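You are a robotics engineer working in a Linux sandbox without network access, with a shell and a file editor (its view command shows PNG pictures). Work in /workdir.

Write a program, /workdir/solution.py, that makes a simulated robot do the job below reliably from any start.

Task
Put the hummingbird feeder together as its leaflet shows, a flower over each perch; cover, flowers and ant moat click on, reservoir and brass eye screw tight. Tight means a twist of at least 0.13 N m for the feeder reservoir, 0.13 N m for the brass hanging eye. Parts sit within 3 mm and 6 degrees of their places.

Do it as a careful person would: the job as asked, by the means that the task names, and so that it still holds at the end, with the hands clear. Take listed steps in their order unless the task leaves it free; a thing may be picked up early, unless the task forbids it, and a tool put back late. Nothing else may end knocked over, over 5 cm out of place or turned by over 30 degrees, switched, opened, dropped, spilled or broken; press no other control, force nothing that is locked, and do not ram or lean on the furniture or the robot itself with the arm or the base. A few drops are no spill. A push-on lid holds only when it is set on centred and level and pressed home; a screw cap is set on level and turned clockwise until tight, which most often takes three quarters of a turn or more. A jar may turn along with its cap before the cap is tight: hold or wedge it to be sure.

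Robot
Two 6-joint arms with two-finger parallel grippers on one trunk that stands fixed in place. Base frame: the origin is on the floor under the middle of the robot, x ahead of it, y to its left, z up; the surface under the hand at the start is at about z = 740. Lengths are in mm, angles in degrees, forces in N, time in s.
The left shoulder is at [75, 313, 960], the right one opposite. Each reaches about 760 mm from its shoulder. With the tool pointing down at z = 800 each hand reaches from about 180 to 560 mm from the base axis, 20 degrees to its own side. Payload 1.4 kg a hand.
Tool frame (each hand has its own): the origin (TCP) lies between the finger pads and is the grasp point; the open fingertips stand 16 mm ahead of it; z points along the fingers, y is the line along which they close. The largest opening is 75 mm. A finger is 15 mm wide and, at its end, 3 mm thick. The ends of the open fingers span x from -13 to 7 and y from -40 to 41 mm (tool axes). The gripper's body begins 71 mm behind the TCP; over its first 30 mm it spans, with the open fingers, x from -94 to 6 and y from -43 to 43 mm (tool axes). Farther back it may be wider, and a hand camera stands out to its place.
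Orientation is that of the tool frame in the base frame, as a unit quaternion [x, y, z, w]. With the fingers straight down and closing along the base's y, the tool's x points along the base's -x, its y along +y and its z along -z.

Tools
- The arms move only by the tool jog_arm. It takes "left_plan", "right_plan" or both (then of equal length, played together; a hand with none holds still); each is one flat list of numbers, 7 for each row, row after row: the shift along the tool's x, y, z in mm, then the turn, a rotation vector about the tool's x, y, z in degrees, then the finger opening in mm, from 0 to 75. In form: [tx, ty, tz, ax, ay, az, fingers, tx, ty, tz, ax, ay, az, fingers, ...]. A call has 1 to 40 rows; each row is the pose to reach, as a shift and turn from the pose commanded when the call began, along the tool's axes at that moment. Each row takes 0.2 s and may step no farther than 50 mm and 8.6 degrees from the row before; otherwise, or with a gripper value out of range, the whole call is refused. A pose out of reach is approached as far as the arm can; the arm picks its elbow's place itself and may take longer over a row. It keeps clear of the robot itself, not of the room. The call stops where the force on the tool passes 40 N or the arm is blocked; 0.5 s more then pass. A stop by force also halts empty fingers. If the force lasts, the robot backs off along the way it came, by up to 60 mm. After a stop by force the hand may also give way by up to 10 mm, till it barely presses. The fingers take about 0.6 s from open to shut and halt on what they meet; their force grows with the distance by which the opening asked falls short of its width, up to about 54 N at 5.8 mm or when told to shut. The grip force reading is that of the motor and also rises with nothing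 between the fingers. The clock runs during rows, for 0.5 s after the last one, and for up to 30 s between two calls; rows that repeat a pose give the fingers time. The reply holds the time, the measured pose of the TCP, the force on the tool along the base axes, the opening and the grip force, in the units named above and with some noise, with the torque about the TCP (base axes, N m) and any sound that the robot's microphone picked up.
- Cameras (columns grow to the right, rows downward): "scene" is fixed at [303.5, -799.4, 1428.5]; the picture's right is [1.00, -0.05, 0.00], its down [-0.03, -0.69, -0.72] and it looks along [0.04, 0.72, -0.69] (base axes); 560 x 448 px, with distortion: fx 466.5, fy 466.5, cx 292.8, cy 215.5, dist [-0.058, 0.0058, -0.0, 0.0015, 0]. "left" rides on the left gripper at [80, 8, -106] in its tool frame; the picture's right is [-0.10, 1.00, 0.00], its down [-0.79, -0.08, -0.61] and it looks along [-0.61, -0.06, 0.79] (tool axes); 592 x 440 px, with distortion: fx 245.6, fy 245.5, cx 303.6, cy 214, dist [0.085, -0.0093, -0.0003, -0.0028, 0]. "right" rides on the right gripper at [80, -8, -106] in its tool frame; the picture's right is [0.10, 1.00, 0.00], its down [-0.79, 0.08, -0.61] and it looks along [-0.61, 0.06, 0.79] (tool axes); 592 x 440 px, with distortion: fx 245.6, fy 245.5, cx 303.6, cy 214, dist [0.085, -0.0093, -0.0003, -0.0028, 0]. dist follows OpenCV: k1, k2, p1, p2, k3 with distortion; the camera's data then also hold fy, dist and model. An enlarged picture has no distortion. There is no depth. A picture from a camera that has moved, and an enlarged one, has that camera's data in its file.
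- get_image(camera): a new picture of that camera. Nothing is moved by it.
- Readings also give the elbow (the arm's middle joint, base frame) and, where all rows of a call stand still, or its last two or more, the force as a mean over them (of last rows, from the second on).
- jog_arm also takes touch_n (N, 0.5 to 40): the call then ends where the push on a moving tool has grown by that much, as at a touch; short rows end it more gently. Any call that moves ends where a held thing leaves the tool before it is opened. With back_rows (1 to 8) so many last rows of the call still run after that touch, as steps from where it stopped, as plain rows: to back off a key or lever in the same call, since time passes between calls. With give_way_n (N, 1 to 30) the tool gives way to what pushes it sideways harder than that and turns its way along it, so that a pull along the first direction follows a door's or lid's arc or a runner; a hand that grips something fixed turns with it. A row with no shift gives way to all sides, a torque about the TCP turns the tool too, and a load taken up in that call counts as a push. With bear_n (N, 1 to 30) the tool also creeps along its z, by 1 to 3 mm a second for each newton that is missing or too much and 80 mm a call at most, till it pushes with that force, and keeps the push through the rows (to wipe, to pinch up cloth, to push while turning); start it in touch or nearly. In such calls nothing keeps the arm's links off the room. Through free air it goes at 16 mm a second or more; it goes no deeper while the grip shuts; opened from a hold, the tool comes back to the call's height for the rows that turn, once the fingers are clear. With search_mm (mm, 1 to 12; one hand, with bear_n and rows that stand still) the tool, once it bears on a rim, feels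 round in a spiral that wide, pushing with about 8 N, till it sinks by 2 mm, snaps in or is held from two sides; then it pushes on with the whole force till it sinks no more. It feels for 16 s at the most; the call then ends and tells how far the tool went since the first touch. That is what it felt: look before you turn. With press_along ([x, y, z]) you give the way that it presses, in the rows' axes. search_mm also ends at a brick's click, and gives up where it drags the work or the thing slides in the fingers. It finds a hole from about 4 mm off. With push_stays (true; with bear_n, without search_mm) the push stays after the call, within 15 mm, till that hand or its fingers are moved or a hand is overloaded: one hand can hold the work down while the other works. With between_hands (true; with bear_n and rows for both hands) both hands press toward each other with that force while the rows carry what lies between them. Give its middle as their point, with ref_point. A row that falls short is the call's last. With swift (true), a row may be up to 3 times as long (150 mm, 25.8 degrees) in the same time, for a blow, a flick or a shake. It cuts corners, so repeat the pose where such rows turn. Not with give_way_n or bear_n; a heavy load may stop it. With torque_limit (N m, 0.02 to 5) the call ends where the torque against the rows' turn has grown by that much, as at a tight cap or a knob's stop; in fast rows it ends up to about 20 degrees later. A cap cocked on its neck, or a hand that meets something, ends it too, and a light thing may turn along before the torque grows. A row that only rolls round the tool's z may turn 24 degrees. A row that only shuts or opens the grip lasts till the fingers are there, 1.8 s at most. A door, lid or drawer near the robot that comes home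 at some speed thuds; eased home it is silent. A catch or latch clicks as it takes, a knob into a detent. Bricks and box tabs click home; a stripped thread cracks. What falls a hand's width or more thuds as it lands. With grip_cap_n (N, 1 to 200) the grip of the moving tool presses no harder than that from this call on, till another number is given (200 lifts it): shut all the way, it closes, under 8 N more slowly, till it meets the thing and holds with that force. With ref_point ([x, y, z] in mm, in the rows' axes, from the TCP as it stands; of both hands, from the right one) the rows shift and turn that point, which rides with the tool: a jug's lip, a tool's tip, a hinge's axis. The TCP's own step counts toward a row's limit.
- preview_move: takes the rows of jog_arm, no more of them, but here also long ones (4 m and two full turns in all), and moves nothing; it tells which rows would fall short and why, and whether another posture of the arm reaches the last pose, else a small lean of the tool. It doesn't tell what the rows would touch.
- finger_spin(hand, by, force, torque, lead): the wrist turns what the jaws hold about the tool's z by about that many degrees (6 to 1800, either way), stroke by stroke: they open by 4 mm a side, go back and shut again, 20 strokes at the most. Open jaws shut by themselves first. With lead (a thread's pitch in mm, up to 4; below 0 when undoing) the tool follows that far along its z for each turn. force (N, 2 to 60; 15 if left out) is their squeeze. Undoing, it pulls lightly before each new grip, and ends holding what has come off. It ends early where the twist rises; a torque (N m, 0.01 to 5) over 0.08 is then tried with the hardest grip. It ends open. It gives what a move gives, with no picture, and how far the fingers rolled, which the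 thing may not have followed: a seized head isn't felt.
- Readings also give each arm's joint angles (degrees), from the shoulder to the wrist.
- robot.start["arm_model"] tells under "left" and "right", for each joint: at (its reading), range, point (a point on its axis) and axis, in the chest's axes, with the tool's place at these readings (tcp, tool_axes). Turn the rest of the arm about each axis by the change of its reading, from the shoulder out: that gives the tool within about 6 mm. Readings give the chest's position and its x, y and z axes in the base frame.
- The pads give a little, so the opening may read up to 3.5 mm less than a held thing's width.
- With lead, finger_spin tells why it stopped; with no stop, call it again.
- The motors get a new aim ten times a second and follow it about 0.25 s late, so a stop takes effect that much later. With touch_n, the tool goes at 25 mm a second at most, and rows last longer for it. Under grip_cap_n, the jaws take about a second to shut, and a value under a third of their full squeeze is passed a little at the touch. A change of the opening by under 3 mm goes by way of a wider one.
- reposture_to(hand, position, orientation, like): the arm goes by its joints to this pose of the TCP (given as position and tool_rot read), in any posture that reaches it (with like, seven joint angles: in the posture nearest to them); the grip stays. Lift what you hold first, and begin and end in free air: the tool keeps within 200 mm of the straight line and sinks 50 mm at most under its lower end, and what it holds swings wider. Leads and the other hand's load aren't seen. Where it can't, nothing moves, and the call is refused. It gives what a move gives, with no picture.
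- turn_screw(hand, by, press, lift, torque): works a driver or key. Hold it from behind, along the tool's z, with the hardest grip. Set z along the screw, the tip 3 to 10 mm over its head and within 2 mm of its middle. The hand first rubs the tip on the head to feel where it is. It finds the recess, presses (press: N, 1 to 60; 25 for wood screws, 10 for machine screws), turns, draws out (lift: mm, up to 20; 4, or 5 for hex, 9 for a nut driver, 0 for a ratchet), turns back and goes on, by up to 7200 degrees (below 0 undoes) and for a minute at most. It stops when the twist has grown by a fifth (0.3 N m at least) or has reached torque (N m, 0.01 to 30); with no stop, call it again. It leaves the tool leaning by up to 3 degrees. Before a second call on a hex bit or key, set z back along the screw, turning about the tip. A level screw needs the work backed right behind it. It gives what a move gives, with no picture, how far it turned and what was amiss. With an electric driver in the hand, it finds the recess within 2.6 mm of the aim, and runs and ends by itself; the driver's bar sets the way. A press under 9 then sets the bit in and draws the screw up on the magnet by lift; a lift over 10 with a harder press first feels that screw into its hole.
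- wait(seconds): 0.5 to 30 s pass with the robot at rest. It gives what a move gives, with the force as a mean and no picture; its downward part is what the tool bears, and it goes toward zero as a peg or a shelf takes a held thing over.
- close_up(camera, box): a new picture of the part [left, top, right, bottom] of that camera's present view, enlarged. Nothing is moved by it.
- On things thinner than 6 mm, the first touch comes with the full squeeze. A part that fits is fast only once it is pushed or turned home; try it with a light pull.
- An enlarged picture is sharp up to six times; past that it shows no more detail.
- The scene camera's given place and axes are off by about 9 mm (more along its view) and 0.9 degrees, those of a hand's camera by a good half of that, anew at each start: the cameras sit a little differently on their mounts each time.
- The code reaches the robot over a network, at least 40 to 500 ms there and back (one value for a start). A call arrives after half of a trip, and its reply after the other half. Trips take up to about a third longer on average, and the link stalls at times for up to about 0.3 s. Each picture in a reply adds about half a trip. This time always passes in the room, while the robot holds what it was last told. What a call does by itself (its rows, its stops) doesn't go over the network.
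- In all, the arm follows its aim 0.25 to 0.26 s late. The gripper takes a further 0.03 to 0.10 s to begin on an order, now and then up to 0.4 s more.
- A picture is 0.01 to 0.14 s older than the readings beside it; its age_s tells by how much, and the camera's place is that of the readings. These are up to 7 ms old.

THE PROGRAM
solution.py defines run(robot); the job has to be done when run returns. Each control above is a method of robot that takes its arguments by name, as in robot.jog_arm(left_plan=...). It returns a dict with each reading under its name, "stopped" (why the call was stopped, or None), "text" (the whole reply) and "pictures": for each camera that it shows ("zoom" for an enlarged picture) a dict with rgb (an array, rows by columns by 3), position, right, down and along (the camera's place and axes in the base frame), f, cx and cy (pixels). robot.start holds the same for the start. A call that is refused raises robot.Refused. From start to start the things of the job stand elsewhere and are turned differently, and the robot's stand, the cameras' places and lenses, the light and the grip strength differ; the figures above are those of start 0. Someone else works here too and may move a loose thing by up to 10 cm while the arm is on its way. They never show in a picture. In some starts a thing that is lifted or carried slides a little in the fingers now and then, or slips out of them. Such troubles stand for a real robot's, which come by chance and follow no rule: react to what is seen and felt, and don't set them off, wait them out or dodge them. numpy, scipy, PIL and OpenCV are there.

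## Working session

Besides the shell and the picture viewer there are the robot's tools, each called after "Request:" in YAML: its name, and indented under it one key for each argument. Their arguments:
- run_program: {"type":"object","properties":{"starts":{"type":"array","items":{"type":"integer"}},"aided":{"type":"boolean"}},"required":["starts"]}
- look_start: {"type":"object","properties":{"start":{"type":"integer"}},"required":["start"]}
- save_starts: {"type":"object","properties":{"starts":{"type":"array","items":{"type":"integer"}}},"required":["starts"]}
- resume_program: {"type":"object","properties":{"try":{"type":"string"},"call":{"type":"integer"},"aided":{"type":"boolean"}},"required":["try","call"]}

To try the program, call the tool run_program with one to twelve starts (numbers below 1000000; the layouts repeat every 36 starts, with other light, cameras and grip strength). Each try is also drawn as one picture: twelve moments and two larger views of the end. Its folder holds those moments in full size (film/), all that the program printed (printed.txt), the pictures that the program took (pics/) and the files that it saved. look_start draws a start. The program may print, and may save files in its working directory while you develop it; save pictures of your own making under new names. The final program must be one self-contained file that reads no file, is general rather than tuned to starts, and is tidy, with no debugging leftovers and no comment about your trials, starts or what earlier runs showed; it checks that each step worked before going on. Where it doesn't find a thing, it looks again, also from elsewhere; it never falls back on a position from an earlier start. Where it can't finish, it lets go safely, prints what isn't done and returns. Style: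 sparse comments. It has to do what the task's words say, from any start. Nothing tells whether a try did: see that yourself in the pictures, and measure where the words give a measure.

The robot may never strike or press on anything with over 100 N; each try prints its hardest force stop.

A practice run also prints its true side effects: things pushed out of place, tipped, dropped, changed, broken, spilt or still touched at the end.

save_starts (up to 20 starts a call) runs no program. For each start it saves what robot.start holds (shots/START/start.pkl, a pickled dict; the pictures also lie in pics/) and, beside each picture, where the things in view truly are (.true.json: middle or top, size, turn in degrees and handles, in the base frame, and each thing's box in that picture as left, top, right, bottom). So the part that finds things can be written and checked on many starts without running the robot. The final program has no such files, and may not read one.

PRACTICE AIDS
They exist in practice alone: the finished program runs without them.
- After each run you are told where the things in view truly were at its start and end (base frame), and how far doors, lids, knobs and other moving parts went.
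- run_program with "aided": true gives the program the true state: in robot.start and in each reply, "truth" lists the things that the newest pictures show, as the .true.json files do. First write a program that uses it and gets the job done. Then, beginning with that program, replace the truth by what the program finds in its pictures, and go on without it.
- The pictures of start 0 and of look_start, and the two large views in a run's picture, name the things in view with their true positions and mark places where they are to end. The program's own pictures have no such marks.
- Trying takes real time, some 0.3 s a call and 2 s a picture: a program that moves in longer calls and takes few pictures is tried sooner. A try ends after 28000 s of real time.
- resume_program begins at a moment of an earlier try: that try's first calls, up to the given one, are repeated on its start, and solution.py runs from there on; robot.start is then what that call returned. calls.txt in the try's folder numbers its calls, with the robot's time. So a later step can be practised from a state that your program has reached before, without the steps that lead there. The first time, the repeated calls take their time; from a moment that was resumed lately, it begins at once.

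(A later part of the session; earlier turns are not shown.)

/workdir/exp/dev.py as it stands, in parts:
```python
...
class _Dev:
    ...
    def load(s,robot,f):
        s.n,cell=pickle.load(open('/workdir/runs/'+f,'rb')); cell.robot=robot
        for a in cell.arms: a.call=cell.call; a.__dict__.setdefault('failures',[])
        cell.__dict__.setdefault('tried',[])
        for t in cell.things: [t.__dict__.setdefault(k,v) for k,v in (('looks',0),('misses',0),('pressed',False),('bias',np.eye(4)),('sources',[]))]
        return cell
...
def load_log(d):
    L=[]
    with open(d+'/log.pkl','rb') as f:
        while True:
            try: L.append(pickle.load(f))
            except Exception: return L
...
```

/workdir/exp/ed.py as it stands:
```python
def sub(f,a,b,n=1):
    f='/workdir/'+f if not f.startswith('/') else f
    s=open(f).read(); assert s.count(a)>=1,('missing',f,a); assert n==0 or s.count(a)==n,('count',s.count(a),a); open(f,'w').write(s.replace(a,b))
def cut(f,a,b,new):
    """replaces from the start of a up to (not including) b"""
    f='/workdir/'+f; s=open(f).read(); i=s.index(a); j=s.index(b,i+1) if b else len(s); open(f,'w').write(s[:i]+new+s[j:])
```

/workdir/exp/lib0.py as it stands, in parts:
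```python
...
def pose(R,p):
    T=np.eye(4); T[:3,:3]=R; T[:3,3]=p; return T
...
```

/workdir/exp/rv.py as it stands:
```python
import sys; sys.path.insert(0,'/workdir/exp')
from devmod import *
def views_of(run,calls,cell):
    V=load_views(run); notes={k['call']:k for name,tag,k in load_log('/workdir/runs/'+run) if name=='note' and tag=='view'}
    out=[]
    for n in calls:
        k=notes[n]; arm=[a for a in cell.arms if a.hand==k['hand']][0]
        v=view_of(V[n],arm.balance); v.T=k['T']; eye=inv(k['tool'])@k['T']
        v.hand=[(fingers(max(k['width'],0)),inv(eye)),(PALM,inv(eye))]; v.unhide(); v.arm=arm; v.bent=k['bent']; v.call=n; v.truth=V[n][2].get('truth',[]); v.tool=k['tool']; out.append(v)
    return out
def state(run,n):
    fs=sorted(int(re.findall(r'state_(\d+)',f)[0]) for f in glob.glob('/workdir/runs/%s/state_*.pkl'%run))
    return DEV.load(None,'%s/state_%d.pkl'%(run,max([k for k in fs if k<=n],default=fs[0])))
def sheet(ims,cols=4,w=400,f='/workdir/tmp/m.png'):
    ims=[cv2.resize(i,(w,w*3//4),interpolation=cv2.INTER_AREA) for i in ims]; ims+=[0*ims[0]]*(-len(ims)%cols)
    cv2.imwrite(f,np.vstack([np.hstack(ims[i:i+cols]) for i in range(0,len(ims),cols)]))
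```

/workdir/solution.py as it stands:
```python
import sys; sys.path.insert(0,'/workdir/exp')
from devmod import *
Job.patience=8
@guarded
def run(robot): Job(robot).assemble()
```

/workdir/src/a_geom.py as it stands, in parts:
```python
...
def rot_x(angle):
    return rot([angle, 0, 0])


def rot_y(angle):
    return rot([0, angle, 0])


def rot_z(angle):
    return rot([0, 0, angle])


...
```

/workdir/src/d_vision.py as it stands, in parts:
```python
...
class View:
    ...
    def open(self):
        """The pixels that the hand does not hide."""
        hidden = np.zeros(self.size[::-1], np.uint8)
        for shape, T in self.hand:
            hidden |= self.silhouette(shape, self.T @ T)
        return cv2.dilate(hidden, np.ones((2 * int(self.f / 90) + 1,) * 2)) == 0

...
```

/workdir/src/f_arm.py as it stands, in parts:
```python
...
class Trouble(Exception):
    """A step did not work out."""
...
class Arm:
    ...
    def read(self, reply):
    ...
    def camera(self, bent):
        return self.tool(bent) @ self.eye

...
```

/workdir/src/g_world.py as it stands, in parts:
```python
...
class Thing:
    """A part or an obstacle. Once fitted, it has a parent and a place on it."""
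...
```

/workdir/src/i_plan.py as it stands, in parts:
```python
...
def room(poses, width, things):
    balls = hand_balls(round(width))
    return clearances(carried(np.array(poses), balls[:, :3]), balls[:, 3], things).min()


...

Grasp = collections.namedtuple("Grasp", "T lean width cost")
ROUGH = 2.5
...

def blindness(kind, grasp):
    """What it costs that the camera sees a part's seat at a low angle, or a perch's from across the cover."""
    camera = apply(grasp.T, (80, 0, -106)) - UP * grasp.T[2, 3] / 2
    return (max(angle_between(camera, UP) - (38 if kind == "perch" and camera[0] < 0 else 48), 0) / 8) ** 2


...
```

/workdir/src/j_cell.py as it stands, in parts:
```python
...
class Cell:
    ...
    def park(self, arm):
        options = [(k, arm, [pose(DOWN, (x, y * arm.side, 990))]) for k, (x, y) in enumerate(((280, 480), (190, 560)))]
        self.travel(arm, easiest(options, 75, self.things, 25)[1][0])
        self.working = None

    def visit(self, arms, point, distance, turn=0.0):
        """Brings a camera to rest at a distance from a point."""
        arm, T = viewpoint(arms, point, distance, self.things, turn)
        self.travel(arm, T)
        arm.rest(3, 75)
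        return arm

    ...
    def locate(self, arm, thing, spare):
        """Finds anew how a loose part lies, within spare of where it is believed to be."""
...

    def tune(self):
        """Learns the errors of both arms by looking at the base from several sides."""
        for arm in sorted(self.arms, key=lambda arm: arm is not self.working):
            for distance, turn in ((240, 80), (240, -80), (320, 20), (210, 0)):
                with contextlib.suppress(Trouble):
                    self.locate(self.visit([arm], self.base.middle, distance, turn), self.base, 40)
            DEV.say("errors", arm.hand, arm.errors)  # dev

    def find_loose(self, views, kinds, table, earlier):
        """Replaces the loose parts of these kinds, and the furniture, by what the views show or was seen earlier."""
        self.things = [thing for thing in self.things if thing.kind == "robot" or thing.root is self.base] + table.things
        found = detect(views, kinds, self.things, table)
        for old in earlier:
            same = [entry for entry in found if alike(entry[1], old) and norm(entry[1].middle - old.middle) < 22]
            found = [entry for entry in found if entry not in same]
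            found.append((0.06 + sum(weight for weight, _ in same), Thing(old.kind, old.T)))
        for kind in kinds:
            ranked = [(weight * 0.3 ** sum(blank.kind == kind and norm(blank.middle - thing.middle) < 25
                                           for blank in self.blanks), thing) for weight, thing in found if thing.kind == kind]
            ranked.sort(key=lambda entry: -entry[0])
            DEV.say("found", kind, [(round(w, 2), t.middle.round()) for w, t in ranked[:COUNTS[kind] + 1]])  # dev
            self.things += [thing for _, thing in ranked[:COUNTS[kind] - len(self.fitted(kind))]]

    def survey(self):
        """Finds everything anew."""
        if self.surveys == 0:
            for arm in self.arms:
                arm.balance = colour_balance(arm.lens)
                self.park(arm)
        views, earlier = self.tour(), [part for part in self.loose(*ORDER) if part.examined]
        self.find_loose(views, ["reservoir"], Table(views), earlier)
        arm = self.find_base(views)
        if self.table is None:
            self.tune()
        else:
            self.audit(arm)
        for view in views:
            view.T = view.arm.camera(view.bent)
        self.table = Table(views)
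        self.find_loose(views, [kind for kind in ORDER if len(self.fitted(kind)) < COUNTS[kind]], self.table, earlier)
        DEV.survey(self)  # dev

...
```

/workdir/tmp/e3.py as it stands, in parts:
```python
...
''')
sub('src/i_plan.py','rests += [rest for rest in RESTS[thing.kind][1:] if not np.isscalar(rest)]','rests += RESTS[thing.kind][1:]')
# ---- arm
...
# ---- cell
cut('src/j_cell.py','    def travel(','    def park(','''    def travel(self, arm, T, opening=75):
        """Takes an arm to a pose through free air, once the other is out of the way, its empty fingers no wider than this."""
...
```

View /workdir/tmp/m.png

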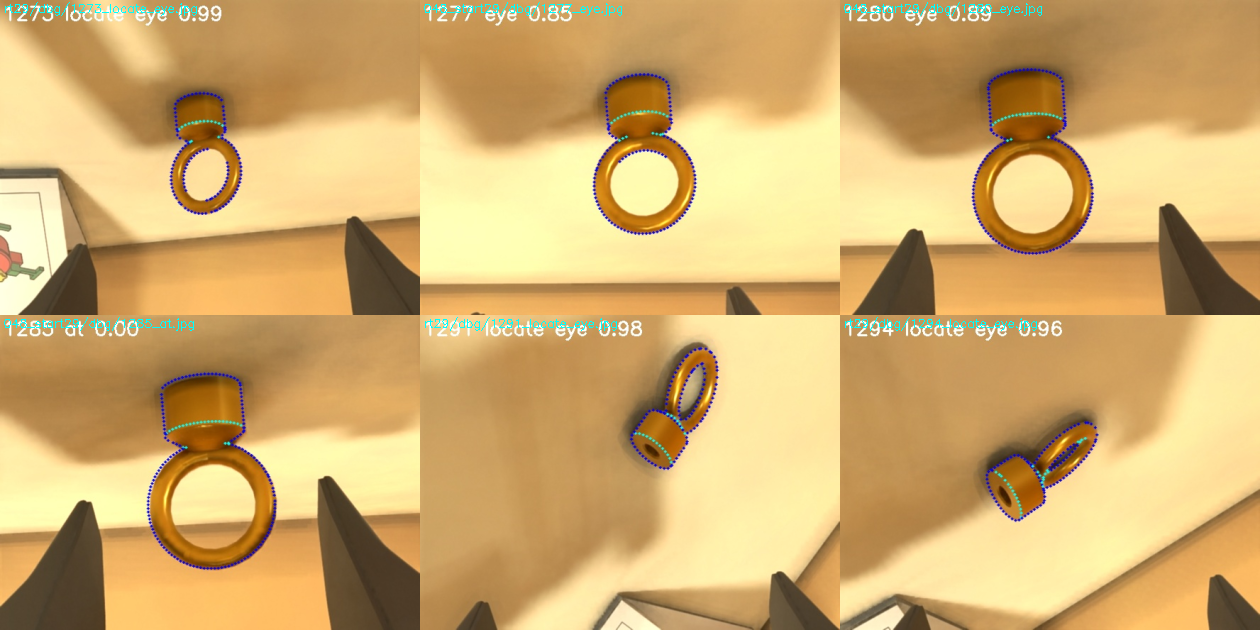

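```bash
cd /workdir && cat exp/devmod.py exp/dev.py build.py | cut -c1-240
```

```text
exec(open('/workdir/exp/dev.py').read())
import os; os.environ['OPENBLAS_NUM_THREADS']='1'
import sys,pickle,time,glob,json
sys.path.insert(0,'/workdir/exp'); sys.path.insert(0,'/workdir')
PIXEL_ORIGIN=-0.5; EDGE_BIAS=0.25
class _Dev:
    n=0; t=0; f=None; truth={}
    def log(s,name,k,r):
        s.n+=1; s.t=r.get('time',s.t)
        if s.f is None: s.f=open('log.pkl','wb')
        if r.get('heard'): s.say('HEARD',r['heard'])
        if r.get('pictures'):
            for t in r.get('truth',[]): s.seen[t['name'],tuple(t['centre'])]=thing_of(t)
        q=dict(r); q['pictures']={c:{a:b for a,b in p.items() if a!='rgb'} for c,p in r.get('pictures',{}).items()}
        pickle.dump((name,k,q),s.f); s.f.flush()
    def note(s,tag,**k):
        if s.f: pickle.dump(('note',tag,k),s.f); s.f.flush()
    def settle(s,arm,i,miss): s.note('settle',i=i,miss=miss,q=arm.q,aim=arm.aim,hand=arm.hand)
    def text(s,r): return ' | '.join(l for l in r['text'].split('\n') if not l.startswith(('left_','right_','chest','time','right joints','left joints')))
    quiet=False
    def route(s,arm,best,ends):
        if best[0]>1500 or best[1]<5: s.say('route',arm.hand,'cost %.0f spare %.1f ends %.1f'%(best[0],best[1],ends),best[2])
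    def fit(s,view,shape,T0,found,tag,quiet=False):
        if not (quiet or s.quiet): s.say('fit',tag,'score %.2f shown %.2f'%(found.score,found.shown),gap(T0,found.T))
        os.makedirs('dbg',exist_ok=True); cv2.imwrite('dbg/%03d_%s.jpg'%(view.call,tag.replace(' ','_')),draw(view,shape,found.T,txt='%d %s %.2f'%(view.call,tag,found.score)))
    def view(s,v): v.call=s.n; s.note('view',call=s.n,T=v.T,bent=v.bent,hand=v.arm.hand,tool=v.arm.T,width=v.arm.width)
    def save(s,cell,name='state'):
        r=cell.robot; cell.robot=None; cs=[a.call for a in cell.arms]
        for a in cell.arms: a.call=None
        pickle.dump((s.n,cell),open('%s_%d.pkl'%(name,s.n),'wb')); cell.robot=r
        for a,c in zip(cell.arms,cs): a.call=c
    def load(s,robot,f):
        s.n,cell=pickle.load(open('/workdir/runs/'+f,'rb')); cell.robot=robot
        for a in cell.arms: a.call=cell.call; a.__dict__.setdefault('failures',[])
        cell.__dict__.setdefault('tried',[])
        for t in cell.things: [t.__dict__.setdefault(k,v) for k,v in (('looks',0),('misses',0),('pressed',False),('bias',np.eye(4)),('sources',[]))]
        return cell
    out=None
    def say(s,*a): print('[%d %.0fs %.0fc]'%(s.n,s.t,time.process_time()),*a,file=s.out or sys.stdout,flush=True)
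    def plan(s,part,p,via): s.say('plan',part.kind,part.middle.round(),'tilt %.0f'%angle_between(part.T[:3,2],UP),'cost %.1f'%p.cost,p.arm.hand,'lean',p.grasp.lean,'w',p.grasp.width,'open',p.opening,'tool %.0f > %.0f'%(angle_between((part.T
    def survey(s,c):
        out=[]
        for t in c.things:
            u=[x for x in s.seen.values() if x.kind==t.kind]
            if u and not t.parent: m=lambda x: x.middle if x.shape else x.T[:3,3]; out.append('%s %.0f'%(t.kind[:3],min(norm(m(t)-m(x)) for x in u)))
        s.say('survey errors',' '.join(out)); s.save(c)
    def trouble(s,c,t):
        import traceback; s.say('TROUBLE',t,' < '.join('%s:%d'%(x.name,x.lineno) for x in traceback.extract_tb(t.__traceback__)[::-1][:6])); s.save(c)
    seen={}
DEV=_Dev()
for _f in sorted(glob.glob('/workdir/src/*.py')): exec(compile(open(_f).read(),_f,'exec'))
cv2.setNumThreads(1); np.set_printoptions(precision=2,suppress=True,linewidth=170)
def draw(view,shape,T,im=None,txt='',gain=1.25):
    if im is None: im=np.clip(view.rgb[:,:,::-1]*gain,0,255).astype(np.uint8).copy()
    o=Outline(view,shape,T,5)
    for u,ou in zip(view.project(apply(T,o.points)),o.outer): cv2.circle(im,(int(u[0]*8+.5),int(u[1]*8+.5)),11,(255,0,0) if ou else (255,255,0),-1,cv2.LINE_AA,3)
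    if txt: cv2.putText(im,txt,(4,28),0,0.9,(255,255,255),2)
    return im
NAMES={'feeder base':'base','feeder cover':'cover','perch':'perch','feeder flower':'flower','rubber gasket':'gasket','ant moat':'moat','brass hanging eye':'eye','feeder reservoir':'reservoir','drying board':'board','bottle stand':'stand','f
def thing_of(t):
    k=NAMES[t['name']]; c=np.array(t['centre']); R=rot_z(t['yaw'])
    if k=='leaflet': R=rot_z(t['yaw']+90); return Thing(k,pose(R,np.r_[c[:2]-96*R[:2,0],TABLE]))
    if k not in SHAPES: return Thing(k,pose(R,np.r_[c[:2],TABLE]))
    if k=='perch': R=R@rot_y(23)
    if k=='flower': R=R@rot_z(30)
    return Thing(k,pose(R,c-R@SHAPES[k].middle))
def load_log(d):
    L=[]
    with open(d+'/log.pkl','rb') as f:
        while True:
            try: L.append(pickle.load(f))
            except Exception: return L
def guarded(f):
    def run(robot):
        DEV.out=open('say.txt','w')
        try: f(robot)
        except Exception as e:
            import traceback; DEV.say('CRASH',repr(e),' < '.join('%s:%d'%(x.name,x.lineno) for x in traceback.extract_tb(e.__traceback__)[::-1][:7]))
        DEV.say('end'); print('end',DEV.n,'calls %.0f s, cpu %.0f'%(DEV.t,time.process_time()))
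    return run
def truth(c,arm,*kinds):
    r=c.call('get_image',camera=arm.hand)
    DEV.say('truth',[(NAMES[t['name']],t['centre'],t['yaw'],t.get('tilt')) for t in r['truth'] if NAMES[t['name']] in kinds])
def kinds(c,k): return [t for t in c.things if t.kind==k]
def load_views(d,n0=0):
    """call number -> (View as given, log record) for a run; n0 = calls repeated before it"""
    from PIL import Image
    files=sorted([f for f in glob.glob('/workdir/runs/'+d+'/pics/*.png') if not os.path.basename(f).startswith('000')],key=lambda f:int(os.path.basename(f).split('_')[0]))
    out={}; n=n0; i=0
    for name,k,r in load_log('/workdir/runs/'+d):
        if name=='note': continue
        n+=1
        for cam,p in r.get('pictures',{}).items():
            out[n]=(files[i],p,r); i+=1
    return out
def view_of(rec,balance=1.0):
    from PIL import Image
    return View(dict(rec[1],rgb=np.array(Image.open(rec[0]).convert('RGB'))),balance)
import glob,re,sys
s=''
for f in sorted(glob.glob('/workdir/src/*.py')):
    s+=''.join(l for l in open(f) if not l.rstrip().endswith('# dev')).rstrip('\n')+'\n\n\n'
s=s.rstrip('\n')+'\n'
assert 'DEV' not in s
compile(s,'solution','exec')
open(sys.argv[1] if len(sys.argv)>1 else '/workdir/solution.py','w').write(s)
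print(len(s.split('\n')),'lines; longest',max(map(len,s.split('\n'))))
```

```bash
cd /workdir && cat > tmp/sc.py <<'E'
exec(open('/workdir/exp/rv.py').read())
import os
for r in sorted(glob.glob('/workdir/runs/04[78]_*')):
    run=os.path.basename(r)
    try: c=state(run,0)
    except Exception as e: print(run,'-',e); continue
    s=c.stays[0]
    P=np.array([(a.camera(b)@seen)[:3,3] for a,b,seen,_ in s.sightings])
    print(run,''.join(a.hand[0] for a,*_ in s.sightings), norm((P-s.T[:3,3])[:,:2],axis=1).round(1), (c.arms[0].errors-c.arms[1].errors)[12:15].round(1))
E
python3 tmp/sc.py
```

```text
047_start37 rrrrrllll [0.5 1.5 0.4 1.2 0.2 0.8 0.1 0.4 0.1] [-6.3 -0.7 -2. ]
047_start39 rrrrrllll [0.7 0.5 0.4 0.4 1.  1.2 0.3 0.5 0.5] [ 0.3 -3.   1.3]
047_start40 rrrrrllll [0.7 0.6 0.4 0.5 0.8 0.3 0.8 0.1 0.8] [-11.6  -0.5  -0.8]
047_start41 lllllrrrr [1.1 0.4 0.8 0.3 0.6 1.  0.5 0.6 1.3] [13.9  0.6  0. ]
047_start44 rrrrrllll [0.7 0.2 0.2 0.4 0.5 1.1 0.7 0.8 0.6] [-10.   -1.3   1.1]
047_start45 rrrrrllll [1.  0.5 0.2 0.9 0.4 0.2 0.2 0.3 0.2] [ 9.9  3.1 -4.6]
047_start47 lllllrrrr [0.3 0.2 0.2 0.5 0.4 0.5 0.5 0.2 0.6] [-13.    6.4   0.3]
047_start49 lllllrrrr [1.3 0.6 0.8 0.3 0.3 0.4 0.3 0.2 0.5] [20.4  1.9 -1. ]
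047_start50 lllllrrrr [0.7 0.6 0.2 0.7 0.6 0.4 0.6 0.3 0.5] [5.7 4.3 1.5]
047_start53 lllllrrrr [1.  0.2 0.5 0.3 0.6 0.3 0.5 0.5 0.4] [-8.  -2.9 -0. ]
047_start54 lllllrrrr [1.9 0.1 0.6 0.7 0.7 0.4 0.4 0.3 0.3] [ 2.2 -2.2 -1.9]
047_start55 lllllrrrr [1.5 0.6 0.8 0.6 0.5 0.3 0.2 0.4 0.4] [-3.9  0.5  1.6]
048_start20 rrrrrllll [0.7 0.7 1.  0.4 0.5 0.8 0.6 0.4 0.6] [-10.3   0.9   1.6]
048_start21 lllllrrrr [3.2 0.6 0.6 1.1 0.7 0.5 0.2 0.2 0.3] [-0.2  0.7  0.4]
048_start22 lllllrrrr [2.2 0.1 0.8 0.9 0.7 1.2 0.6 0.7 0.6] [  0.1 -11.   -0.8]
048_start23 rrrrrllll [0.2 0.7 0.2 0.4 0.1 1.  0.2 0.7 0.3] [-12.8  -0.3   2.6]
048_start24 lllllrrrr [2.9 0.7 1.  0.6 0.9 1.1 0.8 0.8 0.6] [-3.7  2.2  1.2]
048_start25 rrrrrllll [0.6 0.4 0.5 0.  0.4 0.3 0.8 0.2 1.5] [-21.2   2.6   2.2]
048_start26 lllllrrrr [ 2.1  1.6  1.   1.1 56.8  0.2  0.1  0.3  0.3] [-30.7 -23.7  -1.3]
048_start27 rrrrrllll [2.4 0.5 0.2 0.2 1.6 0.1 0.2 0.4 0.4] [ 3.7  1.9 -2.5]
048_start28 lllllrrrr [0.9 0.2 0.4 0.4 0.5 0.8 0.8 0.2 1.1] [-3.8  4.   0.9]
048_start29 rrrrrllll [0.6 0.2 0.4 0.5 0.4 0.6 0.3 0.4 0.3] [-9.9  5.  -0.5]
048_start30 lllllrrrr [2.2 0.8 0.3 2.  0.6 0.9 0.8 0.9 0.6] [16.9 -1.7  1.6]
048_start31 rrrrll [0.6 0.7 0.6 0.5 0.1 0.1] [58.   1.7 -0.6]
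```

```bash
cd /workdir && cp -r src tmp/src_048 && cat > tmp/e1.py <<'E'
import sys; sys.path.insert(0,'/workdir/exp')
from ed import *
cut('src/i_plan.py','Grasp = collections.namedtuple','def blindness','''# Where the pads meet a part, its width there, the depths in the fingers, a cost, and the least and the most lean.
Hold = collections.namedtuple("Hold", "frame width depths cost leans", defaults=(0, (0, 120)))
Grasp = collections.namedtuple("Grasp", "T lean width cost")
Plan = collections.namedtuple("Plan", "cost arm grasp opening goal")
# What a grasp costs that is only good for moving a part, and what it costs to set a part down on its way.
ROUGH, DETOUR = 2.5, 9.0


@functools.lru_cache(None)
def grasps(kind):
    """All ways to hold a kind of part, as the tool's pose in the part's frame."""
    around, ends, slight, full = range(0, 360, 15), (0, 180), (0, 50), (0, 170)
    holds = {
        "base": [Hold(pose(rot_z(a)) @ pose(rot_z(b), (0, 57.4, 21)) @ pose(p=(-6, 0, 0)), 3.2, (6,), 0, slight)
                 for a in around for b in ends],
        "cover": [Hold(pose(rot_z(a), (0, 0, 25)), 42, (7, 11), 0, slight) for a in around],
        "perch": [Hold(pose(rot_z(a), (x, 0, 7)), 14, (12, 15), (x - 3) ** 2 / 25, full) for a in ends for x in (2.5, 5, 7.5)]
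                 + [Hold(pose(rot_z(a + 90), (0, y, 10.5)), 14, (13, 16), ROUGH, full) for a in ends for y in (-3, 3)]
                 + [Hold(pose(rot_y(-23) @ rot_z(a), (-0.5, 0, 9)), 17.3, (13,), 3 * ROUGH, full) for a in around[::2] if a % 90]
                 + [Hold(pose(rot_z(a + 90), (15.5, 0, 6)), 45, (10, 13), ROUGH, full) for a in ends]
                 + [Hold(pose(rot_x(-9 * y) @ rot_z(a), (35, y, 5.8)), 6, (12,), 2 * ROUGH, (0, 60))
                    for a in around[::3] for y in (-10, 10)],
        "flower": [Hold(pose(rot_z(a), (0, 0, 20)), 27, (8, 11)) for a in around]
                  + [Hold(pose(rot_z(a) @ DOWN, (0, 0, 3)), 9, (13.5,), ROUGH) for a in around[::2]],
        "gasket": [Hold(pose(rot_z(a), (0, 0, 4)), 29, (14, 15), 0, slight) for a in around],
        "reservoir": [Hold(pose(rot_z(a), (0, 0, 95)), 56, (0,)) for a in around],
        "moat": [Hold(pose(rot_z(a), (0, 0, 32)), 53, (2, 8)) for a in around]
                + [Hold(pose(rot_z(a) @ DOWN, (0, 0, 6)), 32, (12,), ROUGH) for a in around[::2]],
        "eye": [Hold(pose(rot_z(a), (0, 0, 26)), 28.3 if a % 180 else 4.7, *depths)
                for a in around[::6] for depths in (((9, 5),), ((14,), 1.4, (60, 120)))],
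    }[kind]
    found, alone = [], [Thing(kind, pose(p=(0, 0, 2 * TABLE)))]
    for (frame, width, depths, cost, (least, most)), lean in itertools.product(holds, range(-170, 171, 10)):
        for k, depth in enumerate(depths * (least <= abs(lean) <= most)):
            T = frame @ pose(DOWN @ rot_y(lean)) @ pose(p=(-np.interp(lean, (-30, 0, 30), (1.5, -1, -3)), 0, -depth))
            if room([alone[0].T @ T], min(width + 10, 75), alone) > 0.8:
                found.append(Grasp(T, lean, width, cost + 0.7 * k))
    return found


''')
cut('src/j_cell.py','    def tune(self):','    def find_loose','''    def tune(self):
        """Learns the errors of both arms by looking at the base from several sides. A last look shows that it stood still."""
        base, arms = self.base, sorted(self.arms, key=lambda arm: arm is not self.working)
        for arm in arms:
            for distance, turn in ((240, 80), (240, -80), (320, 20), (210, 0)):
                with contextlib.suppress(Trouble):
                    self.locate(self.visit([arm], base.middle, distance, turn), base, 40)
            DEV.say("errors", arm.hand, arm.errors)  # dev
        self.locate(self.visit(arms[:1], base.middle, 270, -35), base, 40)
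        if any(norm((arm.camera(bent) @ seen - base.T)[:2, 3]) > 10
               for stay in self.stays for arm, bent, seen, _ in stay.sightings):
            raise Trouble("the base has been moved")

''')
sub('src/j_cell.py','''                self.park(arm)
        views, earlier =''','''                self.park(arm)
        if self.table is None:
            self.stays = []
            for arm in self.arms:
                arm.errors = np.zeros(18)
        views, earlier =''')
E
cat exp/ed.py; python3 tmp/e1.py; grep -n "def blindness" -B6 src/i_plan.py | head -20; grep -n "def find_loose" -B4 src/j_cell.py
```

```text
def sub(f,a,b,n=1):
    f='/workdir/'+f if not f.startswith('/') else f
    s=open(f).read(); assert s.count(a)>=1,('missing',f,a); assert n==0 or s.count(a)==n,('count',s.count(a),a); open(f,'w').write(s.replace(a,b))
def cut(f,a,b,new):
    """replaces from the start of a up to (not including) b"""
    f='/workdir/'+f; s=open(f).read(); i=s.index(a); j=s.index(b,i+1) if b else len(s); open(f,'w').write(s[:i]+new+s[j:])
214-            T = frame @ pose(DOWN @ rot_y(lean)) @ pose(p=(-np.interp(lean, (-30, 0, 30), (1.5, -1, -3)), 0, -depth))
215-            if room([alone[0].T @ T], min(width + 10, 75), alone) > 0.8:
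216-                found.append(Grasp(T, lean, width, cost + 0.7 * k))
217-    return found
218-
219-
220:def blindness(kind, grasp):
246-        if any(norm((arm.camera(bent) @ seen - base.T)[:2, 3]) > 10
247-               for stay in self.stays for arm, bent, seen, _ in stay.sightings):
248-            raise Trouble("the base has been moved")
249-
250:    def find_loose(self, views, kinds, table, earlier):
```

```bash
cd /workdir && cat src/h_find.py
```

```text
# ---------------------------------------------------------------- finding things

# How each part may lie on the table, and how it may be propped up: then with the height of its origin.
RESTS = {
    "base": [np.eye(3)],
    "cover": [np.eye(3)],
    "perch": [rot_y(23), rot_y(-8) @ rot_x(180), rot_y(-90), rot_x(90) @ rot_z(12), rot_x(-90) @ rot_z(-12)],
    "flower": [np.eye(3), rot_x(180), rot_y(60), rot_y(60) @ rot_z(30)],
    "gasket": [np.eye(3)],
    "reservoir": [np.eye(3), rot_y(90)],
    "moat": [np.eye(3), rot_y(62), rot_y(80), rot_y(162)],
    "eye": [np.eye(3), rot_x(104), rot_x(-104)],
}
# How a part may be let go so that it falls into one of those rests.
TOPPLES = {"perch": [(rot_x(roll) @ rot_y(pitch), 0) for roll in (-18, 0, 18) for pitch in (0, 23) if roll or not pitch],
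           "flower": [(rot_y(112), 2)], "moat": [(rot_y(105), 2)]}
PROPPED = {"perch": [(np.eye(3), 13.0), (rot_y(43), 22.5)], "flower": [(np.eye(3), 6.5)]}
MAP_STEP = 4.0
MAP = np.stack(np.meshgrid(np.arange(80, 1000, MAP_STEP), np.arange(-780, 780, MAP_STEP), TABLE, indexing="ij"), -1)[:, :, 0]


def resting(kind, rest, yaw, height=None):
    """The pose of a part that lies with its middle over the origin."""
    shape, R = SHAPES[kind], rot_z(yaw) @ rest
    return pose(R, np.r_[-(R @ shape.middle)[:2], TABLE + (height or -(shape.shell @ rest[2]).min())])


@functools.lru_cache(None)
def resting_poses(kind):
    poses = []
    for rest, height in [(rest, None) for rest in RESTS[kind]] + PROPPED.get(kind, []):
        period = SYMMETRY[kind] if abs(rest[2, 2]) > 0.999 else 360
        poses += [resting(kind, rest, yaw, height) for yaw in range(0, max(period, 1), 15 if SYMMETRY[kind] >= 90 else 20)]
    return np.array(poses)


@functools.lru_cache(None)
def surface_points(shape, n=4000):
    """Points spread evenly over a shape's surface."""
    A, B, C = shape.V[shape.F].transpose(1, 0, 2)
    area = np.cumsum(norm(np.cross(B - A, C - A), axis=1))
    k = np.searchsorted(area, (np.arange(n) + 0.5) / n * area[-1])
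    u, v = np.sqrt(np.arange(n) * 0.754878 % 1)[:, None], (np.arange(n) * 0.569840 % 1)[:, None]
    return (A[k] * (1 - u) + B[k] * u * (1 - v) + C[k] * u * v).astype(np.float32)


def around(view, share):
    return np.ones((2 * int(view.f * share / 2) + 1,) * 2)


def blobs(view, colour, valid):
    """Masks of the patches of one colour."""
    green = view.rgb[..., 1]
    mask = (likeness(view.rgb, colour) > 0.5) & valid
    if colour == "black":
        mask &= green < 0.5 * cv2.morphologyEx(green, cv2.MORPH_CLOSE, around(view, 0.15))
    if colour in ("yellow", "brass"):
        purity = cv2.blur(strength(view.rgb, colour), (3, 3))
        mask &= purity > 0.5 * cv2.dilate(purity, around(view, 0.15))
    if colour == "brass":
        mask &= cv2.morphologyEx(purity, cv2.MORPH_TOPHAT, around(view, 0.15)) > 0.15
        ridges = cv2.morphologyEx(strength(view.rgb, colour), cv2.MORPH_TOPHAT, np.ones((6, 6)))
        wires = valid & (ridges > np.maximum(0.4 * cv2.dilate(ridges, None), 0.08))
        mask = ndimage.binary_propagation(mask, np.ones((3, 3)), mask | wires)
    mask = np.uint8(mask)
    if colour == "clear":
        mask = cv2.morphologyEx(mask & ~view.glare, cv2.MORPH_CLOSE, around(view, 0.025))
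        mask = cv2.morphologyEx(mask, cv2.MORPH_OPEN, around(view, 0.025))
    count, labels, stats, _ = cv2.connectedComponentsWithStats(mask)
    return [labels == k for k in range(1, count) if stats[k, cv2.CC_STAT_AREA] > (view.f / 55) ** 2]


def shade(view, blob):
    """Whether a patch of either colour is rather brass or yellow."""
    red, green = view.rgb[..., 0], view.rgb[..., 1]
    beside = np.median(green[cv2.dilate(np.uint8(blob), around(view, 0.06)) > blob])
    blob = blob & (likeness(view.rgb, "brass") > 0.5)
    brassy = 2.5 * np.log(np.median(red[blob] / green[blob])) - np.median(green[blob]) / beside > 0.1
    return "brass" if brassy else "yellow"


def match_blob(view, blob, valid, shape, poses, cells=36):
    """Poses of a shape, shifted along the table, by how well their silhouettes cover a blob, as (overlap, pose)."""
    camera, pixels = view.T[:3, 3], np.argwhere(blob)[:, ::-1]
    ray = unit(view.rays(pixels[::len(pixels) // 200 + 1]).mean(0))
    middles = poses[:, :3, :3] @ shape.middle + poses[:, :3, 3]
    far = (np.median(middles[:, 2]) - camera[2]) / min(ray[2], -0.01)
    R, cell = swing(UP, ray), 2.7 * shape.radius / cells
    area = len(pixels) * (far * (ray @ view.T[:3, 2]) ** 1.5 / view.f / cell) ** 2
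    if ray[2] > -0.3 or not 0.04 < area / cells ** 2 < 0.75:
        return []
    grid = (np.stack(np.mgrid[:cells, :cells], -1) - (cells - 1) / 2) * cell
    seen, valid = (layer > 0.5 for layer in view.lookup(camera + far * ray + grid @ R.T[:2], blob, valid))
    beyond = max(area - 1.2 * seen.sum(), 0)
    points, matches = surface_points(shape) - np.float32(shape.middle), []
    for T, middle in zip(poses, middles):
        P = points @ np.float32(T[:3, :3].T @ R)
        flat = P[:, :2] * (0.975 * far / cell / ((middle[2] - camera[2]) / ray[2] + P[:, 2:]))
        shift, step = np.zeros(2), np.zeros(2)
        for _ in range(2 if valid.all() else 4):
            shift = shift - step
            whole = np.zeros((cells, cells), bool)
            whole[tuple(np.clip(flat + np.float32(shift + cells / 2), 0, cells - 1).astype(int).T)] = True
            drawn = whole & valid
            step = grid[drawn].sum(0) / cell / max(drawn.sum(), 1)
        through = far * ray + R[:, :2] @ (shift - step) * cell
        overlap = (drawn & seen).sum() / ((drawn | seen).sum() + beyond) * (drawn.sum() / whole.sum()) ** 0.4
        matches.append((overlap, shifted(T, camera + through * (middle[2] - camera[2]) / through[2] - middle)))
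    return sorted(matches, key=lambda match: -match[0])


def unhidden(view, things, colour=None):
    """The pixels of a view that show neither the hand, the leaflet's print, a held part nor the feeder.

    With a colour, only those parts count that could be taken for it.
    """
    hidden = np.zeros(view.size[::-1], np.uint8)
    for thing in things:
        if thing.hand or thing.parent or thing.kind == "base" and thing.examined:
            P = apply(inv(view.T) @ thing.T, thing.shape.shell)
            mistakable = colour not in ("green", "yellow") or KEYS[colour][0] == KEYS[thing.shape.colour][0]
            if mistakable and (P[:, 2] > 0.4 * norm(P, axis=1)).all():
                grown = 2 * int(3 * view.f / P[:, 2].mean()) + 1
                hidden |= cv2.dilate(view.silhouette(thing.shape, thing.T), np.ones((grown, grown)))
        if thing.kind == "leaflet":
            y, z = np.mgrid[-218:219:10.9, 2:340:10]
            P = apply(inv(view.T) @ thing.T @ pose(rot_y(36)), np.c_[0 * y.ravel(), y.ravel(), z.ravel()])
            pixels = view.pixels(P[P[:, 2] > 0.45 * norm(P, axis=1)])
            if len(pixels):
                cv2.fillConvexPoly(hidden, cv2.convexHull(pixels.astype(np.int32)), 1)
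    return view.open & (hidden == 0)


def rests_at(view, blob, kind, things):
    """The poses in which a part may lie where a patch is seen: on the table, or on the feeder's cover."""
    for cover in things:
        if cover.kind == "cover" and cover.parent:
            top = apply(cover.T, (0, 0, 12.5))
            if norm(view.on_level(np.argwhere(blob).mean(0)[::-1], top[2] + 7)[0, :2] - top[:2]) < 56:
                return raised(resting_poses(kind), top[2] - TABLE)
    return resting_poses(kind)


def presence(view, shape, T, valid):
    """The share of a shape that the view can show, and how much of that has the shape's colour."""
    P = apply(inv(view.T) @ T, surface_points(shape)[::17])
    pixels, shown = view.pixels(P), P[:, 2] > 0.5 * norm(P, axis=1)
    for screen, _ in view.screens[len(view.hand):]:
        shown &= ~covered(screen, P, 0.0)
    pixels = pixels[view.inside(pixels) & shown].round().astype(int)
    pixels = pixels[valid[pixels[:, 1], pixels[:, 0]]]
    colour = likeness(view.rgb[pixels[:, 1], pixels[:, 0]], shape.colour)
    return len(pixels) / len(P), np.sum(colour > 0.5) / max(len(pixels), 1)


def turned_to_holes(view, T):
    """The cover's pose, turned about its axis until its holes lie on those of the view."""
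    turns = np.arange(-45, 45, 0.5)
    rings = np.array([[apply(quarter, circle(radius, 12.5, 41, 12)) for quarter in QUARTERS] for radius in (3.9, 6.3)])
    points = carried(T @ spins(2, turns), rings.reshape(-1, 3))
    *rgb, shown = view.lookup(points, *np.moveaxis(view.rgb, 2, 0), view.open)
    inside, outside = np.moveaxis(np.stack(rgb, -1).reshape(len(turns), 2, 4, 12, 3), 1, 0)
    contrast = norm(inside - outside, axis=-1) / (norm(outside, axis=-1) + 20) * shown.reshape(-1, 2, 4, 12).min(1)
    match = np.sqrt(np.percentile(contrast, 30, axis=2)).sum(1)
    DEV.match = match  # dev
    return T @ pose(rot_z(turns[np.argmax(sum(np.roll(match, k) for k in range(-2, 3)))]))


def best_cover(view, members, T, reach):
    """The pose on the table near T at which the (shape, pose) members of a group best cover their colours."""
    maps = {colour: (likeness(view.rgb, colour) - 0.4) * view.open for colour in {shape.colour for shape, _ in members}}
    steps = np.array(list(itertools.product(np.linspace(-1, 1, 11), np.linspace(-1, 1, 11), np.linspace(-1, 1, 9))))
    for shift, turn in ((reach, 40), (reach / 5, 10), (reach / 20, 3)):
        poses = shifted(T @ spins(2, steps[:, 2] * turn), steps * (shift, shift, 0))
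        score = sum(view.lookup(carried(poses @ place, surface_points(shape, int(shape.radius ** 2 / 20) + 10)),
                                maps[shape.colour])[0].sum(1) for shape, place in members)
        T = poses[np.argmax(score)]
    return T


def best_edges(view, shape, T, reach):
    """The pose, shifted along the table from T, at which a shape's edges best lie on those of the view."""
    outline, per_mm = Outline(view, shape, T, 4), view.f / norm(T[:3, 3] - view.T[:3, 3])
    if len(outline.points) < 20:
        return T
    smooth = cv2.GaussianBlur(np.log(view.rgb + 12), (0, 0), 0.4 * per_mm)
    slopes = [np.abs(cv2.Scharr(smooth, -1, *order)).sum(2) * np.sign(cv2.Scharr(smooth, -1, *order).sum(2))
              for order in ((1, 0), (0, 1))]
    steps = np.array(list(itertools.product(*[np.arange(-reach, reach + 1, 1.25)] * 2, [0])))
    du, dv = view.lookup(apply(T, outline.points) + steps[:, None], *[slope * view.open * per_mm / 32 for slope in slopes])
    nu, nv = outline.normal.T
    across = np.clip(np.abs(du * nu + dv * nv) - 2 * np.abs(du * nv - dv * nu), 0, None)
    return shifted(T, steps[np.argmax(across / (across + 0.05) @ outline.worth)])


def first_guess(view, shape, T):
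    """Where to begin a fit. Glass has too many edges to begin anywhere but right on them."""
    return best_edges(view, shape, T, 10) if shape.colour == "clear" else T


def lowest(shape, T):
    return apply(T, shape.shell)[:, 2].min() - TABLE


def alike(one, other):
    return KEYS[one.shape.colour][0] == KEYS[other.shape.colour][0]


def detect(views, kinds, things, table):
    """The parts of these kinds that the views show, the surest first, as (weight, Thing)."""
    found, valids = [], [unhidden(view, things) for view in views]
    for view, valid in zip(views, valids):
        for colour in {SHAPES[kind].colour for kind in kinds}:
            for blob, kind in itertools.product(blobs(view, colour, unhidden(view, things, colour)), SHAPES):
                if SHAPES[kind].colour == colour:
                    matches = match_blob(view, blob, valid | blob, SHAPES[kind], rests_at(view, blob, kind, things))
                    doubt = 0.25 * (colour in ("brass", "yellow") and shade(view, blob) != colour)
                    by_rest = {round(T[2, 3]): (overlap - doubt, Thing(kind, T), view) for overlap, T in matches[::-1]}
                    found += [entry for entry in by_rest.values() if entry[0] > max(0.33, matches[0][0] - doubt - 0.2)]
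    groups = []
    for overlap, thing, view in sorted(found, key=lambda entry: -entry[0]):
        for first, votes in groups:
            if (first.kind == thing.kind and abs(first.T[2, 3] - thing.T[2, 3]) < 0.5
                    and norm(first.middle - thing.middle) < 14 + thing.shape.radius / 8):
                votes.setdefault(view, overlap)
                break
        else:
            groups.append((thing, {view: overlap}))
    ranked = []
    for thing, votes in groups:
        if table is None or table.margin(thing.middle) > -10:
            others = [presence(view, thing.shape, thing.T, valid) for view, valid in zip(views, valids)
                      if view not in votes and norm(view.T[:3, 3] - thing.middle) < 600]
            doubts = sum(shown > 0.8 and colour < 0.05 for shown, colour in others)
            usual = abs(thing.T[2, 3] - resting_poses(thing.kind)[0, 2, 3]) < 0.5
            weight = sum((overlap - 0.3) ** 2 for overlap in votes.values()) * (len(votes) / (len(votes) + doubts)) ** 2
            ranked.append((weight * (1 if usual else 0.6), thing))
    kept = []
    for weight, thing in sorted(ranked, key=lambda entry: -entry[0]):
        if not any(alike(other, thing)
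                   and norm(other.middle - thing.middle) < max(other.shape.radius, thing.shape.radius) for _, other in kept):
            kept.append((weight, thing))
    return [entry for entry in kept if entry[1].kind in kinds]


class Table:
    """The table top as the views show it, and the things on it that are not parts."""

    def __init__(self, views):
        def mosaic(colour, height):
            layers = np.array([view.lookup(MAP + UP * height, likeness(view.rgb, colour) * view.open, view.open)
                               for view in views])
            return layers[:, 0].max(0), layers[:, 0].sum(0) / (layers[:, 1].sum(0) + 0.05)

        free = cv2.morphologyEx(np.uint8(mosaic("table", 0)[0] > 0.6), cv2.MORPH_OPEN, np.ones((5, 5)))
        _, labels, stats, _ = cv2.connectedComponentsWithStats(free)
        if len(stats) < 2:
            raise Trouble("the table is not in view")
        self.edges = ConvexHull(MAP[labels == 1 + np.argmax(stats[1:, cv2.CC_STAT_AREA])][:, :2]).equations
        top = self.margin(MAP) > 0
        wood = mosaic("wood", 14)[1] * top
        board = best_place(wood, lambda x, y: np.maximum(np.abs(x) - 125, np.abs(y) - 75), range(0, 180, 2))
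        wood = wood * (Thing("board", board).distance(MAP + UP) > 12)
        stand = best_place(wood, lambda x, y: np.hypot(x, y) - 36, [0])
        leaflet = best_place(mosaic("paper", 0)[1] * (MAP[..., 0] > 500),
                             lambda x, y: np.where(x < 30, np.maximum(-x, np.abs(y) - 212), 99), range(-24, 25, 2))
        self.things = [Thing("board", board), Thing("stand", stand), Thing("leaflet", leaflet)]
        DEV.maps = free, wood  # dev

    def margin(self, points):
        return -(points[..., :2] @ self.edges[:, :2].T + self.edges[:, 2]).max(-1)


def best_place(layer, distance, yaws):
    """The pose at which a figure, given by the distance from its outline, best matches a map."""
    grid, best = np.stack(np.mgrid[-60:61, -60:61], -1) * MAP_STEP, (-np.inf, None)
    for yaw in yaws:
        d = distance(*np.moveaxis(grid @ rot_z(yaw)[:2, :2], -1, 0))
        kernel = np.clip(-d / 2, -1, 1) * (d < 20) * np.where(d < -20, 0.3, 1)
        score = cv2.filter2D(np.float32(layer - 0.35), -1, np.float32(kernel))
        at = np.unravel_index(np.argmax(score), score.shape)
        best = max(best, (score[at], yaw, at))
    return pose(rot_z(best[1]), MAP[best[2]])
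```

```bash
cd /workdir && cat > tmp/ext.py <<'E'
exec(open('/workdir/exp/rv.py').read())
L={}
for n in range(20):
    seen={}
    for f in glob.glob('/workdir/shots/%d/pics/*.true.json'%n):
        d=json.load(open(f)); d=d if isinstance(d,list) else d.get('things',d)
        for t in d: seen[t['name'],tuple(t['centre'])]=t
    L[n]=list(seen.values())
for n in range(20,32):
    seen={}; k=0
    for name,a,r in load_log('/workdir/runs/048_start%d'%n):
        if name=='note': continue
        k+=1
        if k>46: break
        for t in r.get('truth',[]): seen[t['name'],tuple(t['centre'])]=t
    L[n]=list(seen.values())
pickle.dump(L,open('/workdir/tmp/layouts.pkl','wb'))
print({n:len(v) for n,v in L.items()})
for name,kind in NAMES.items():
    P=[(min(np.hypot(t['centre'][0]-60,t['centre'][1]-s*300) for s in (1,-1)),n,t['centre']) for n,v in L.items() for t in v if t['name']==name]
    P.sort()
    print(kind,'near',[(round(d),n,c[:2]) for d,n,c in P[:3]],'far',[(round(d),n,c[:2]) for d,n,c in P[-3:]], 'minx', sorted((c[0],c[1],n) for d,n,c in P)[:4])
E
python3 tmp/ext.py
```

```text
{0: 16, 1: 15, 2: 16, 3: 16, 4: 15, 5: 16, 6: 16, 7: 16, 8: 16, 9: 16, 10: 16, 11: 16, 12: 16, 13: 16, 14: 16, 15: 16, 16: 16, 17: 15, 18: 16, 19: 16, 20: 17, 21: 17, 22: 17, 23: 17, 24: 17, 25: 17, 26: 17, 27: 17, 28: 17, 29: 17, 30: 17, 31: 17}
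base near [(353, 11, [321.0, 63.0]), (359, 26, [359.0, 102.0]), (374, 16, [362.0, 79.0])] far [(560, 1, [575.0, -79.0]), (572, 25, [568.0, -38.0]), (643, 17, [635.0, -13.0])] minx [(321.0, 63.0, 11), (357.0, -62.0, 10), (359.0, 102.0, 26), (362.0, 79.0, 16)]
cover near [(194, 18, [248.0, 348.0]), (249, 26, [308.0, 282.0]), (264, 2, [317.0, 239.0])] far [(405, 1, [389.0, 63.0]), (421, 17, [478.0, 247.0]), (445, 12, [396.0, -8.0])] minx [(248.0, 348.0, 18), (285.0, 142.0, 7), (295.0, 134.0, 31), (308.0, 282.0, 26)]
perch near [(187, 3, [247.0, -290.0]), (188, 16, [247.0, -322.0]), (190, 10, [244.0, -348.0])] far [(644, 13, [703.0, -343.0]), (651, 17, [711.0, -305.0]), (656, 21, [653.0, -20.0])] minx [(201.0, -171.0, 26), (232.0, -163.0, 18), (235.0, -75.0, 3), (238.0, 11.0, 26)]
flower near [(136, 18, [189.0, -256.0]), (165, 26, [223.0, -274.0]), (184, 2, [242.0, -329.0])] far [(639, 5, [627.0, 6.0]), (660, 14, [649.0, -2.0]), (670, 30, [729.0, -270.0])] minx [(189.0, -256.0, 18), (203.0, 91.0, 26), (223.0, -274.0, 26), (232.0, -52.0, 7)]
gasket near [(150, 26, [205.0, 338.0]), (211, 11, [237.0, 415.0]), (241, 6, [299.0, 328.0])] far [(598, 3, [653.0, 221.0]), (599, 13, [641.0, 154.0]), (628, 30, [688.0, 319.0])] minx [(198.0, 101.0, 18), (205.0, 338.0, 26), (237.0, 415.0, 11), (273.0, 432.0, 16)]
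moat near [(273, 31, [309.0, 411.0]), (295, 0, [308.0, 459.0]), (299, 23, [339.0, 407.0])] far [(589, 29, [649.0, 295.0]), (620, 21, [680.0, 315.0]), (635, 17, [684.0, 420.0])] minx [(308.0, 459.0, 0), (309.0, 411.0, 31), (337.0, 544.0, 18), (339.0, 407.0, 23)]
eye near [(203, 23, [253.0, 238.0]), (204, 2, [260.0, 338.0]), (213, 9, [272.0, 276.0])] far [(638, 13, [632.0, 17.0]), (666, 0, [726.0, 315.0]), (684, 29, [744.0, 289.0])] minx [(219.0, 141.0, 16), (253.0, 238.0, 23), (260.0, 338.0, 2), (272.0, 276.0, 9)]
reservoir near [(219, 3, [277.0, 333.0]), (247, 7, [304.0, 337.0]), (248, 10, [308.0, 302.0])] far [(646, 1, [690.0, 157.0]), (670, 30, [687.0, 64.0]), (680, 15, [673.0, 5.0])] minx [(269.0, 472.0, 24), (277.0, 333.0, 3), (304.0, 337.0, 7), (308.0, 302.0, 10)]
board near [(294, 3, [354.0, -311.0]), (307, 18, [345.0, -185.0]), (307, 26, [345.0, -185.0])] far [(459, 19, [507.0, -195.0]), (465, 5, [495.0, -135.0]), (485, 17, [545.0, -285.0])] minx [(345.0, -185.0, 18), (345.0, -185.0, 26), (354.0, -311.0, 3), (395.0, -385.0, 6)]
stand near [(375, 18, [435.0, 300.0]), (375, 26, [435.0, 300.0]), (428, 11, [485.0, 250.0])] far [(534, 29, [585.0, 200.0]), (534, 30, [585.0, 200.0]), (546, 8, [585.0, 150.0])] minx [(435.0, 300.0, 18), (435.0, 300.0, 26), (485.0, 100.0, 6), (485.0, 150.0, 7)]
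leaflet near [(670, 26, [711.0, 141.0]), (699, 28, [753.0, 209.0]), (701, 27, [736.0, -114.0])] far [(818, 29, [826.0, -12.0]), (831, 21, [845.0, 28.0]), (834, 30, [854.0, 44.0])] minx [(711.0, 141.0, 26), (732.0, 20.0, 11), (736.0, -114.0, 27), (742.0, 90.0, 24)]
```

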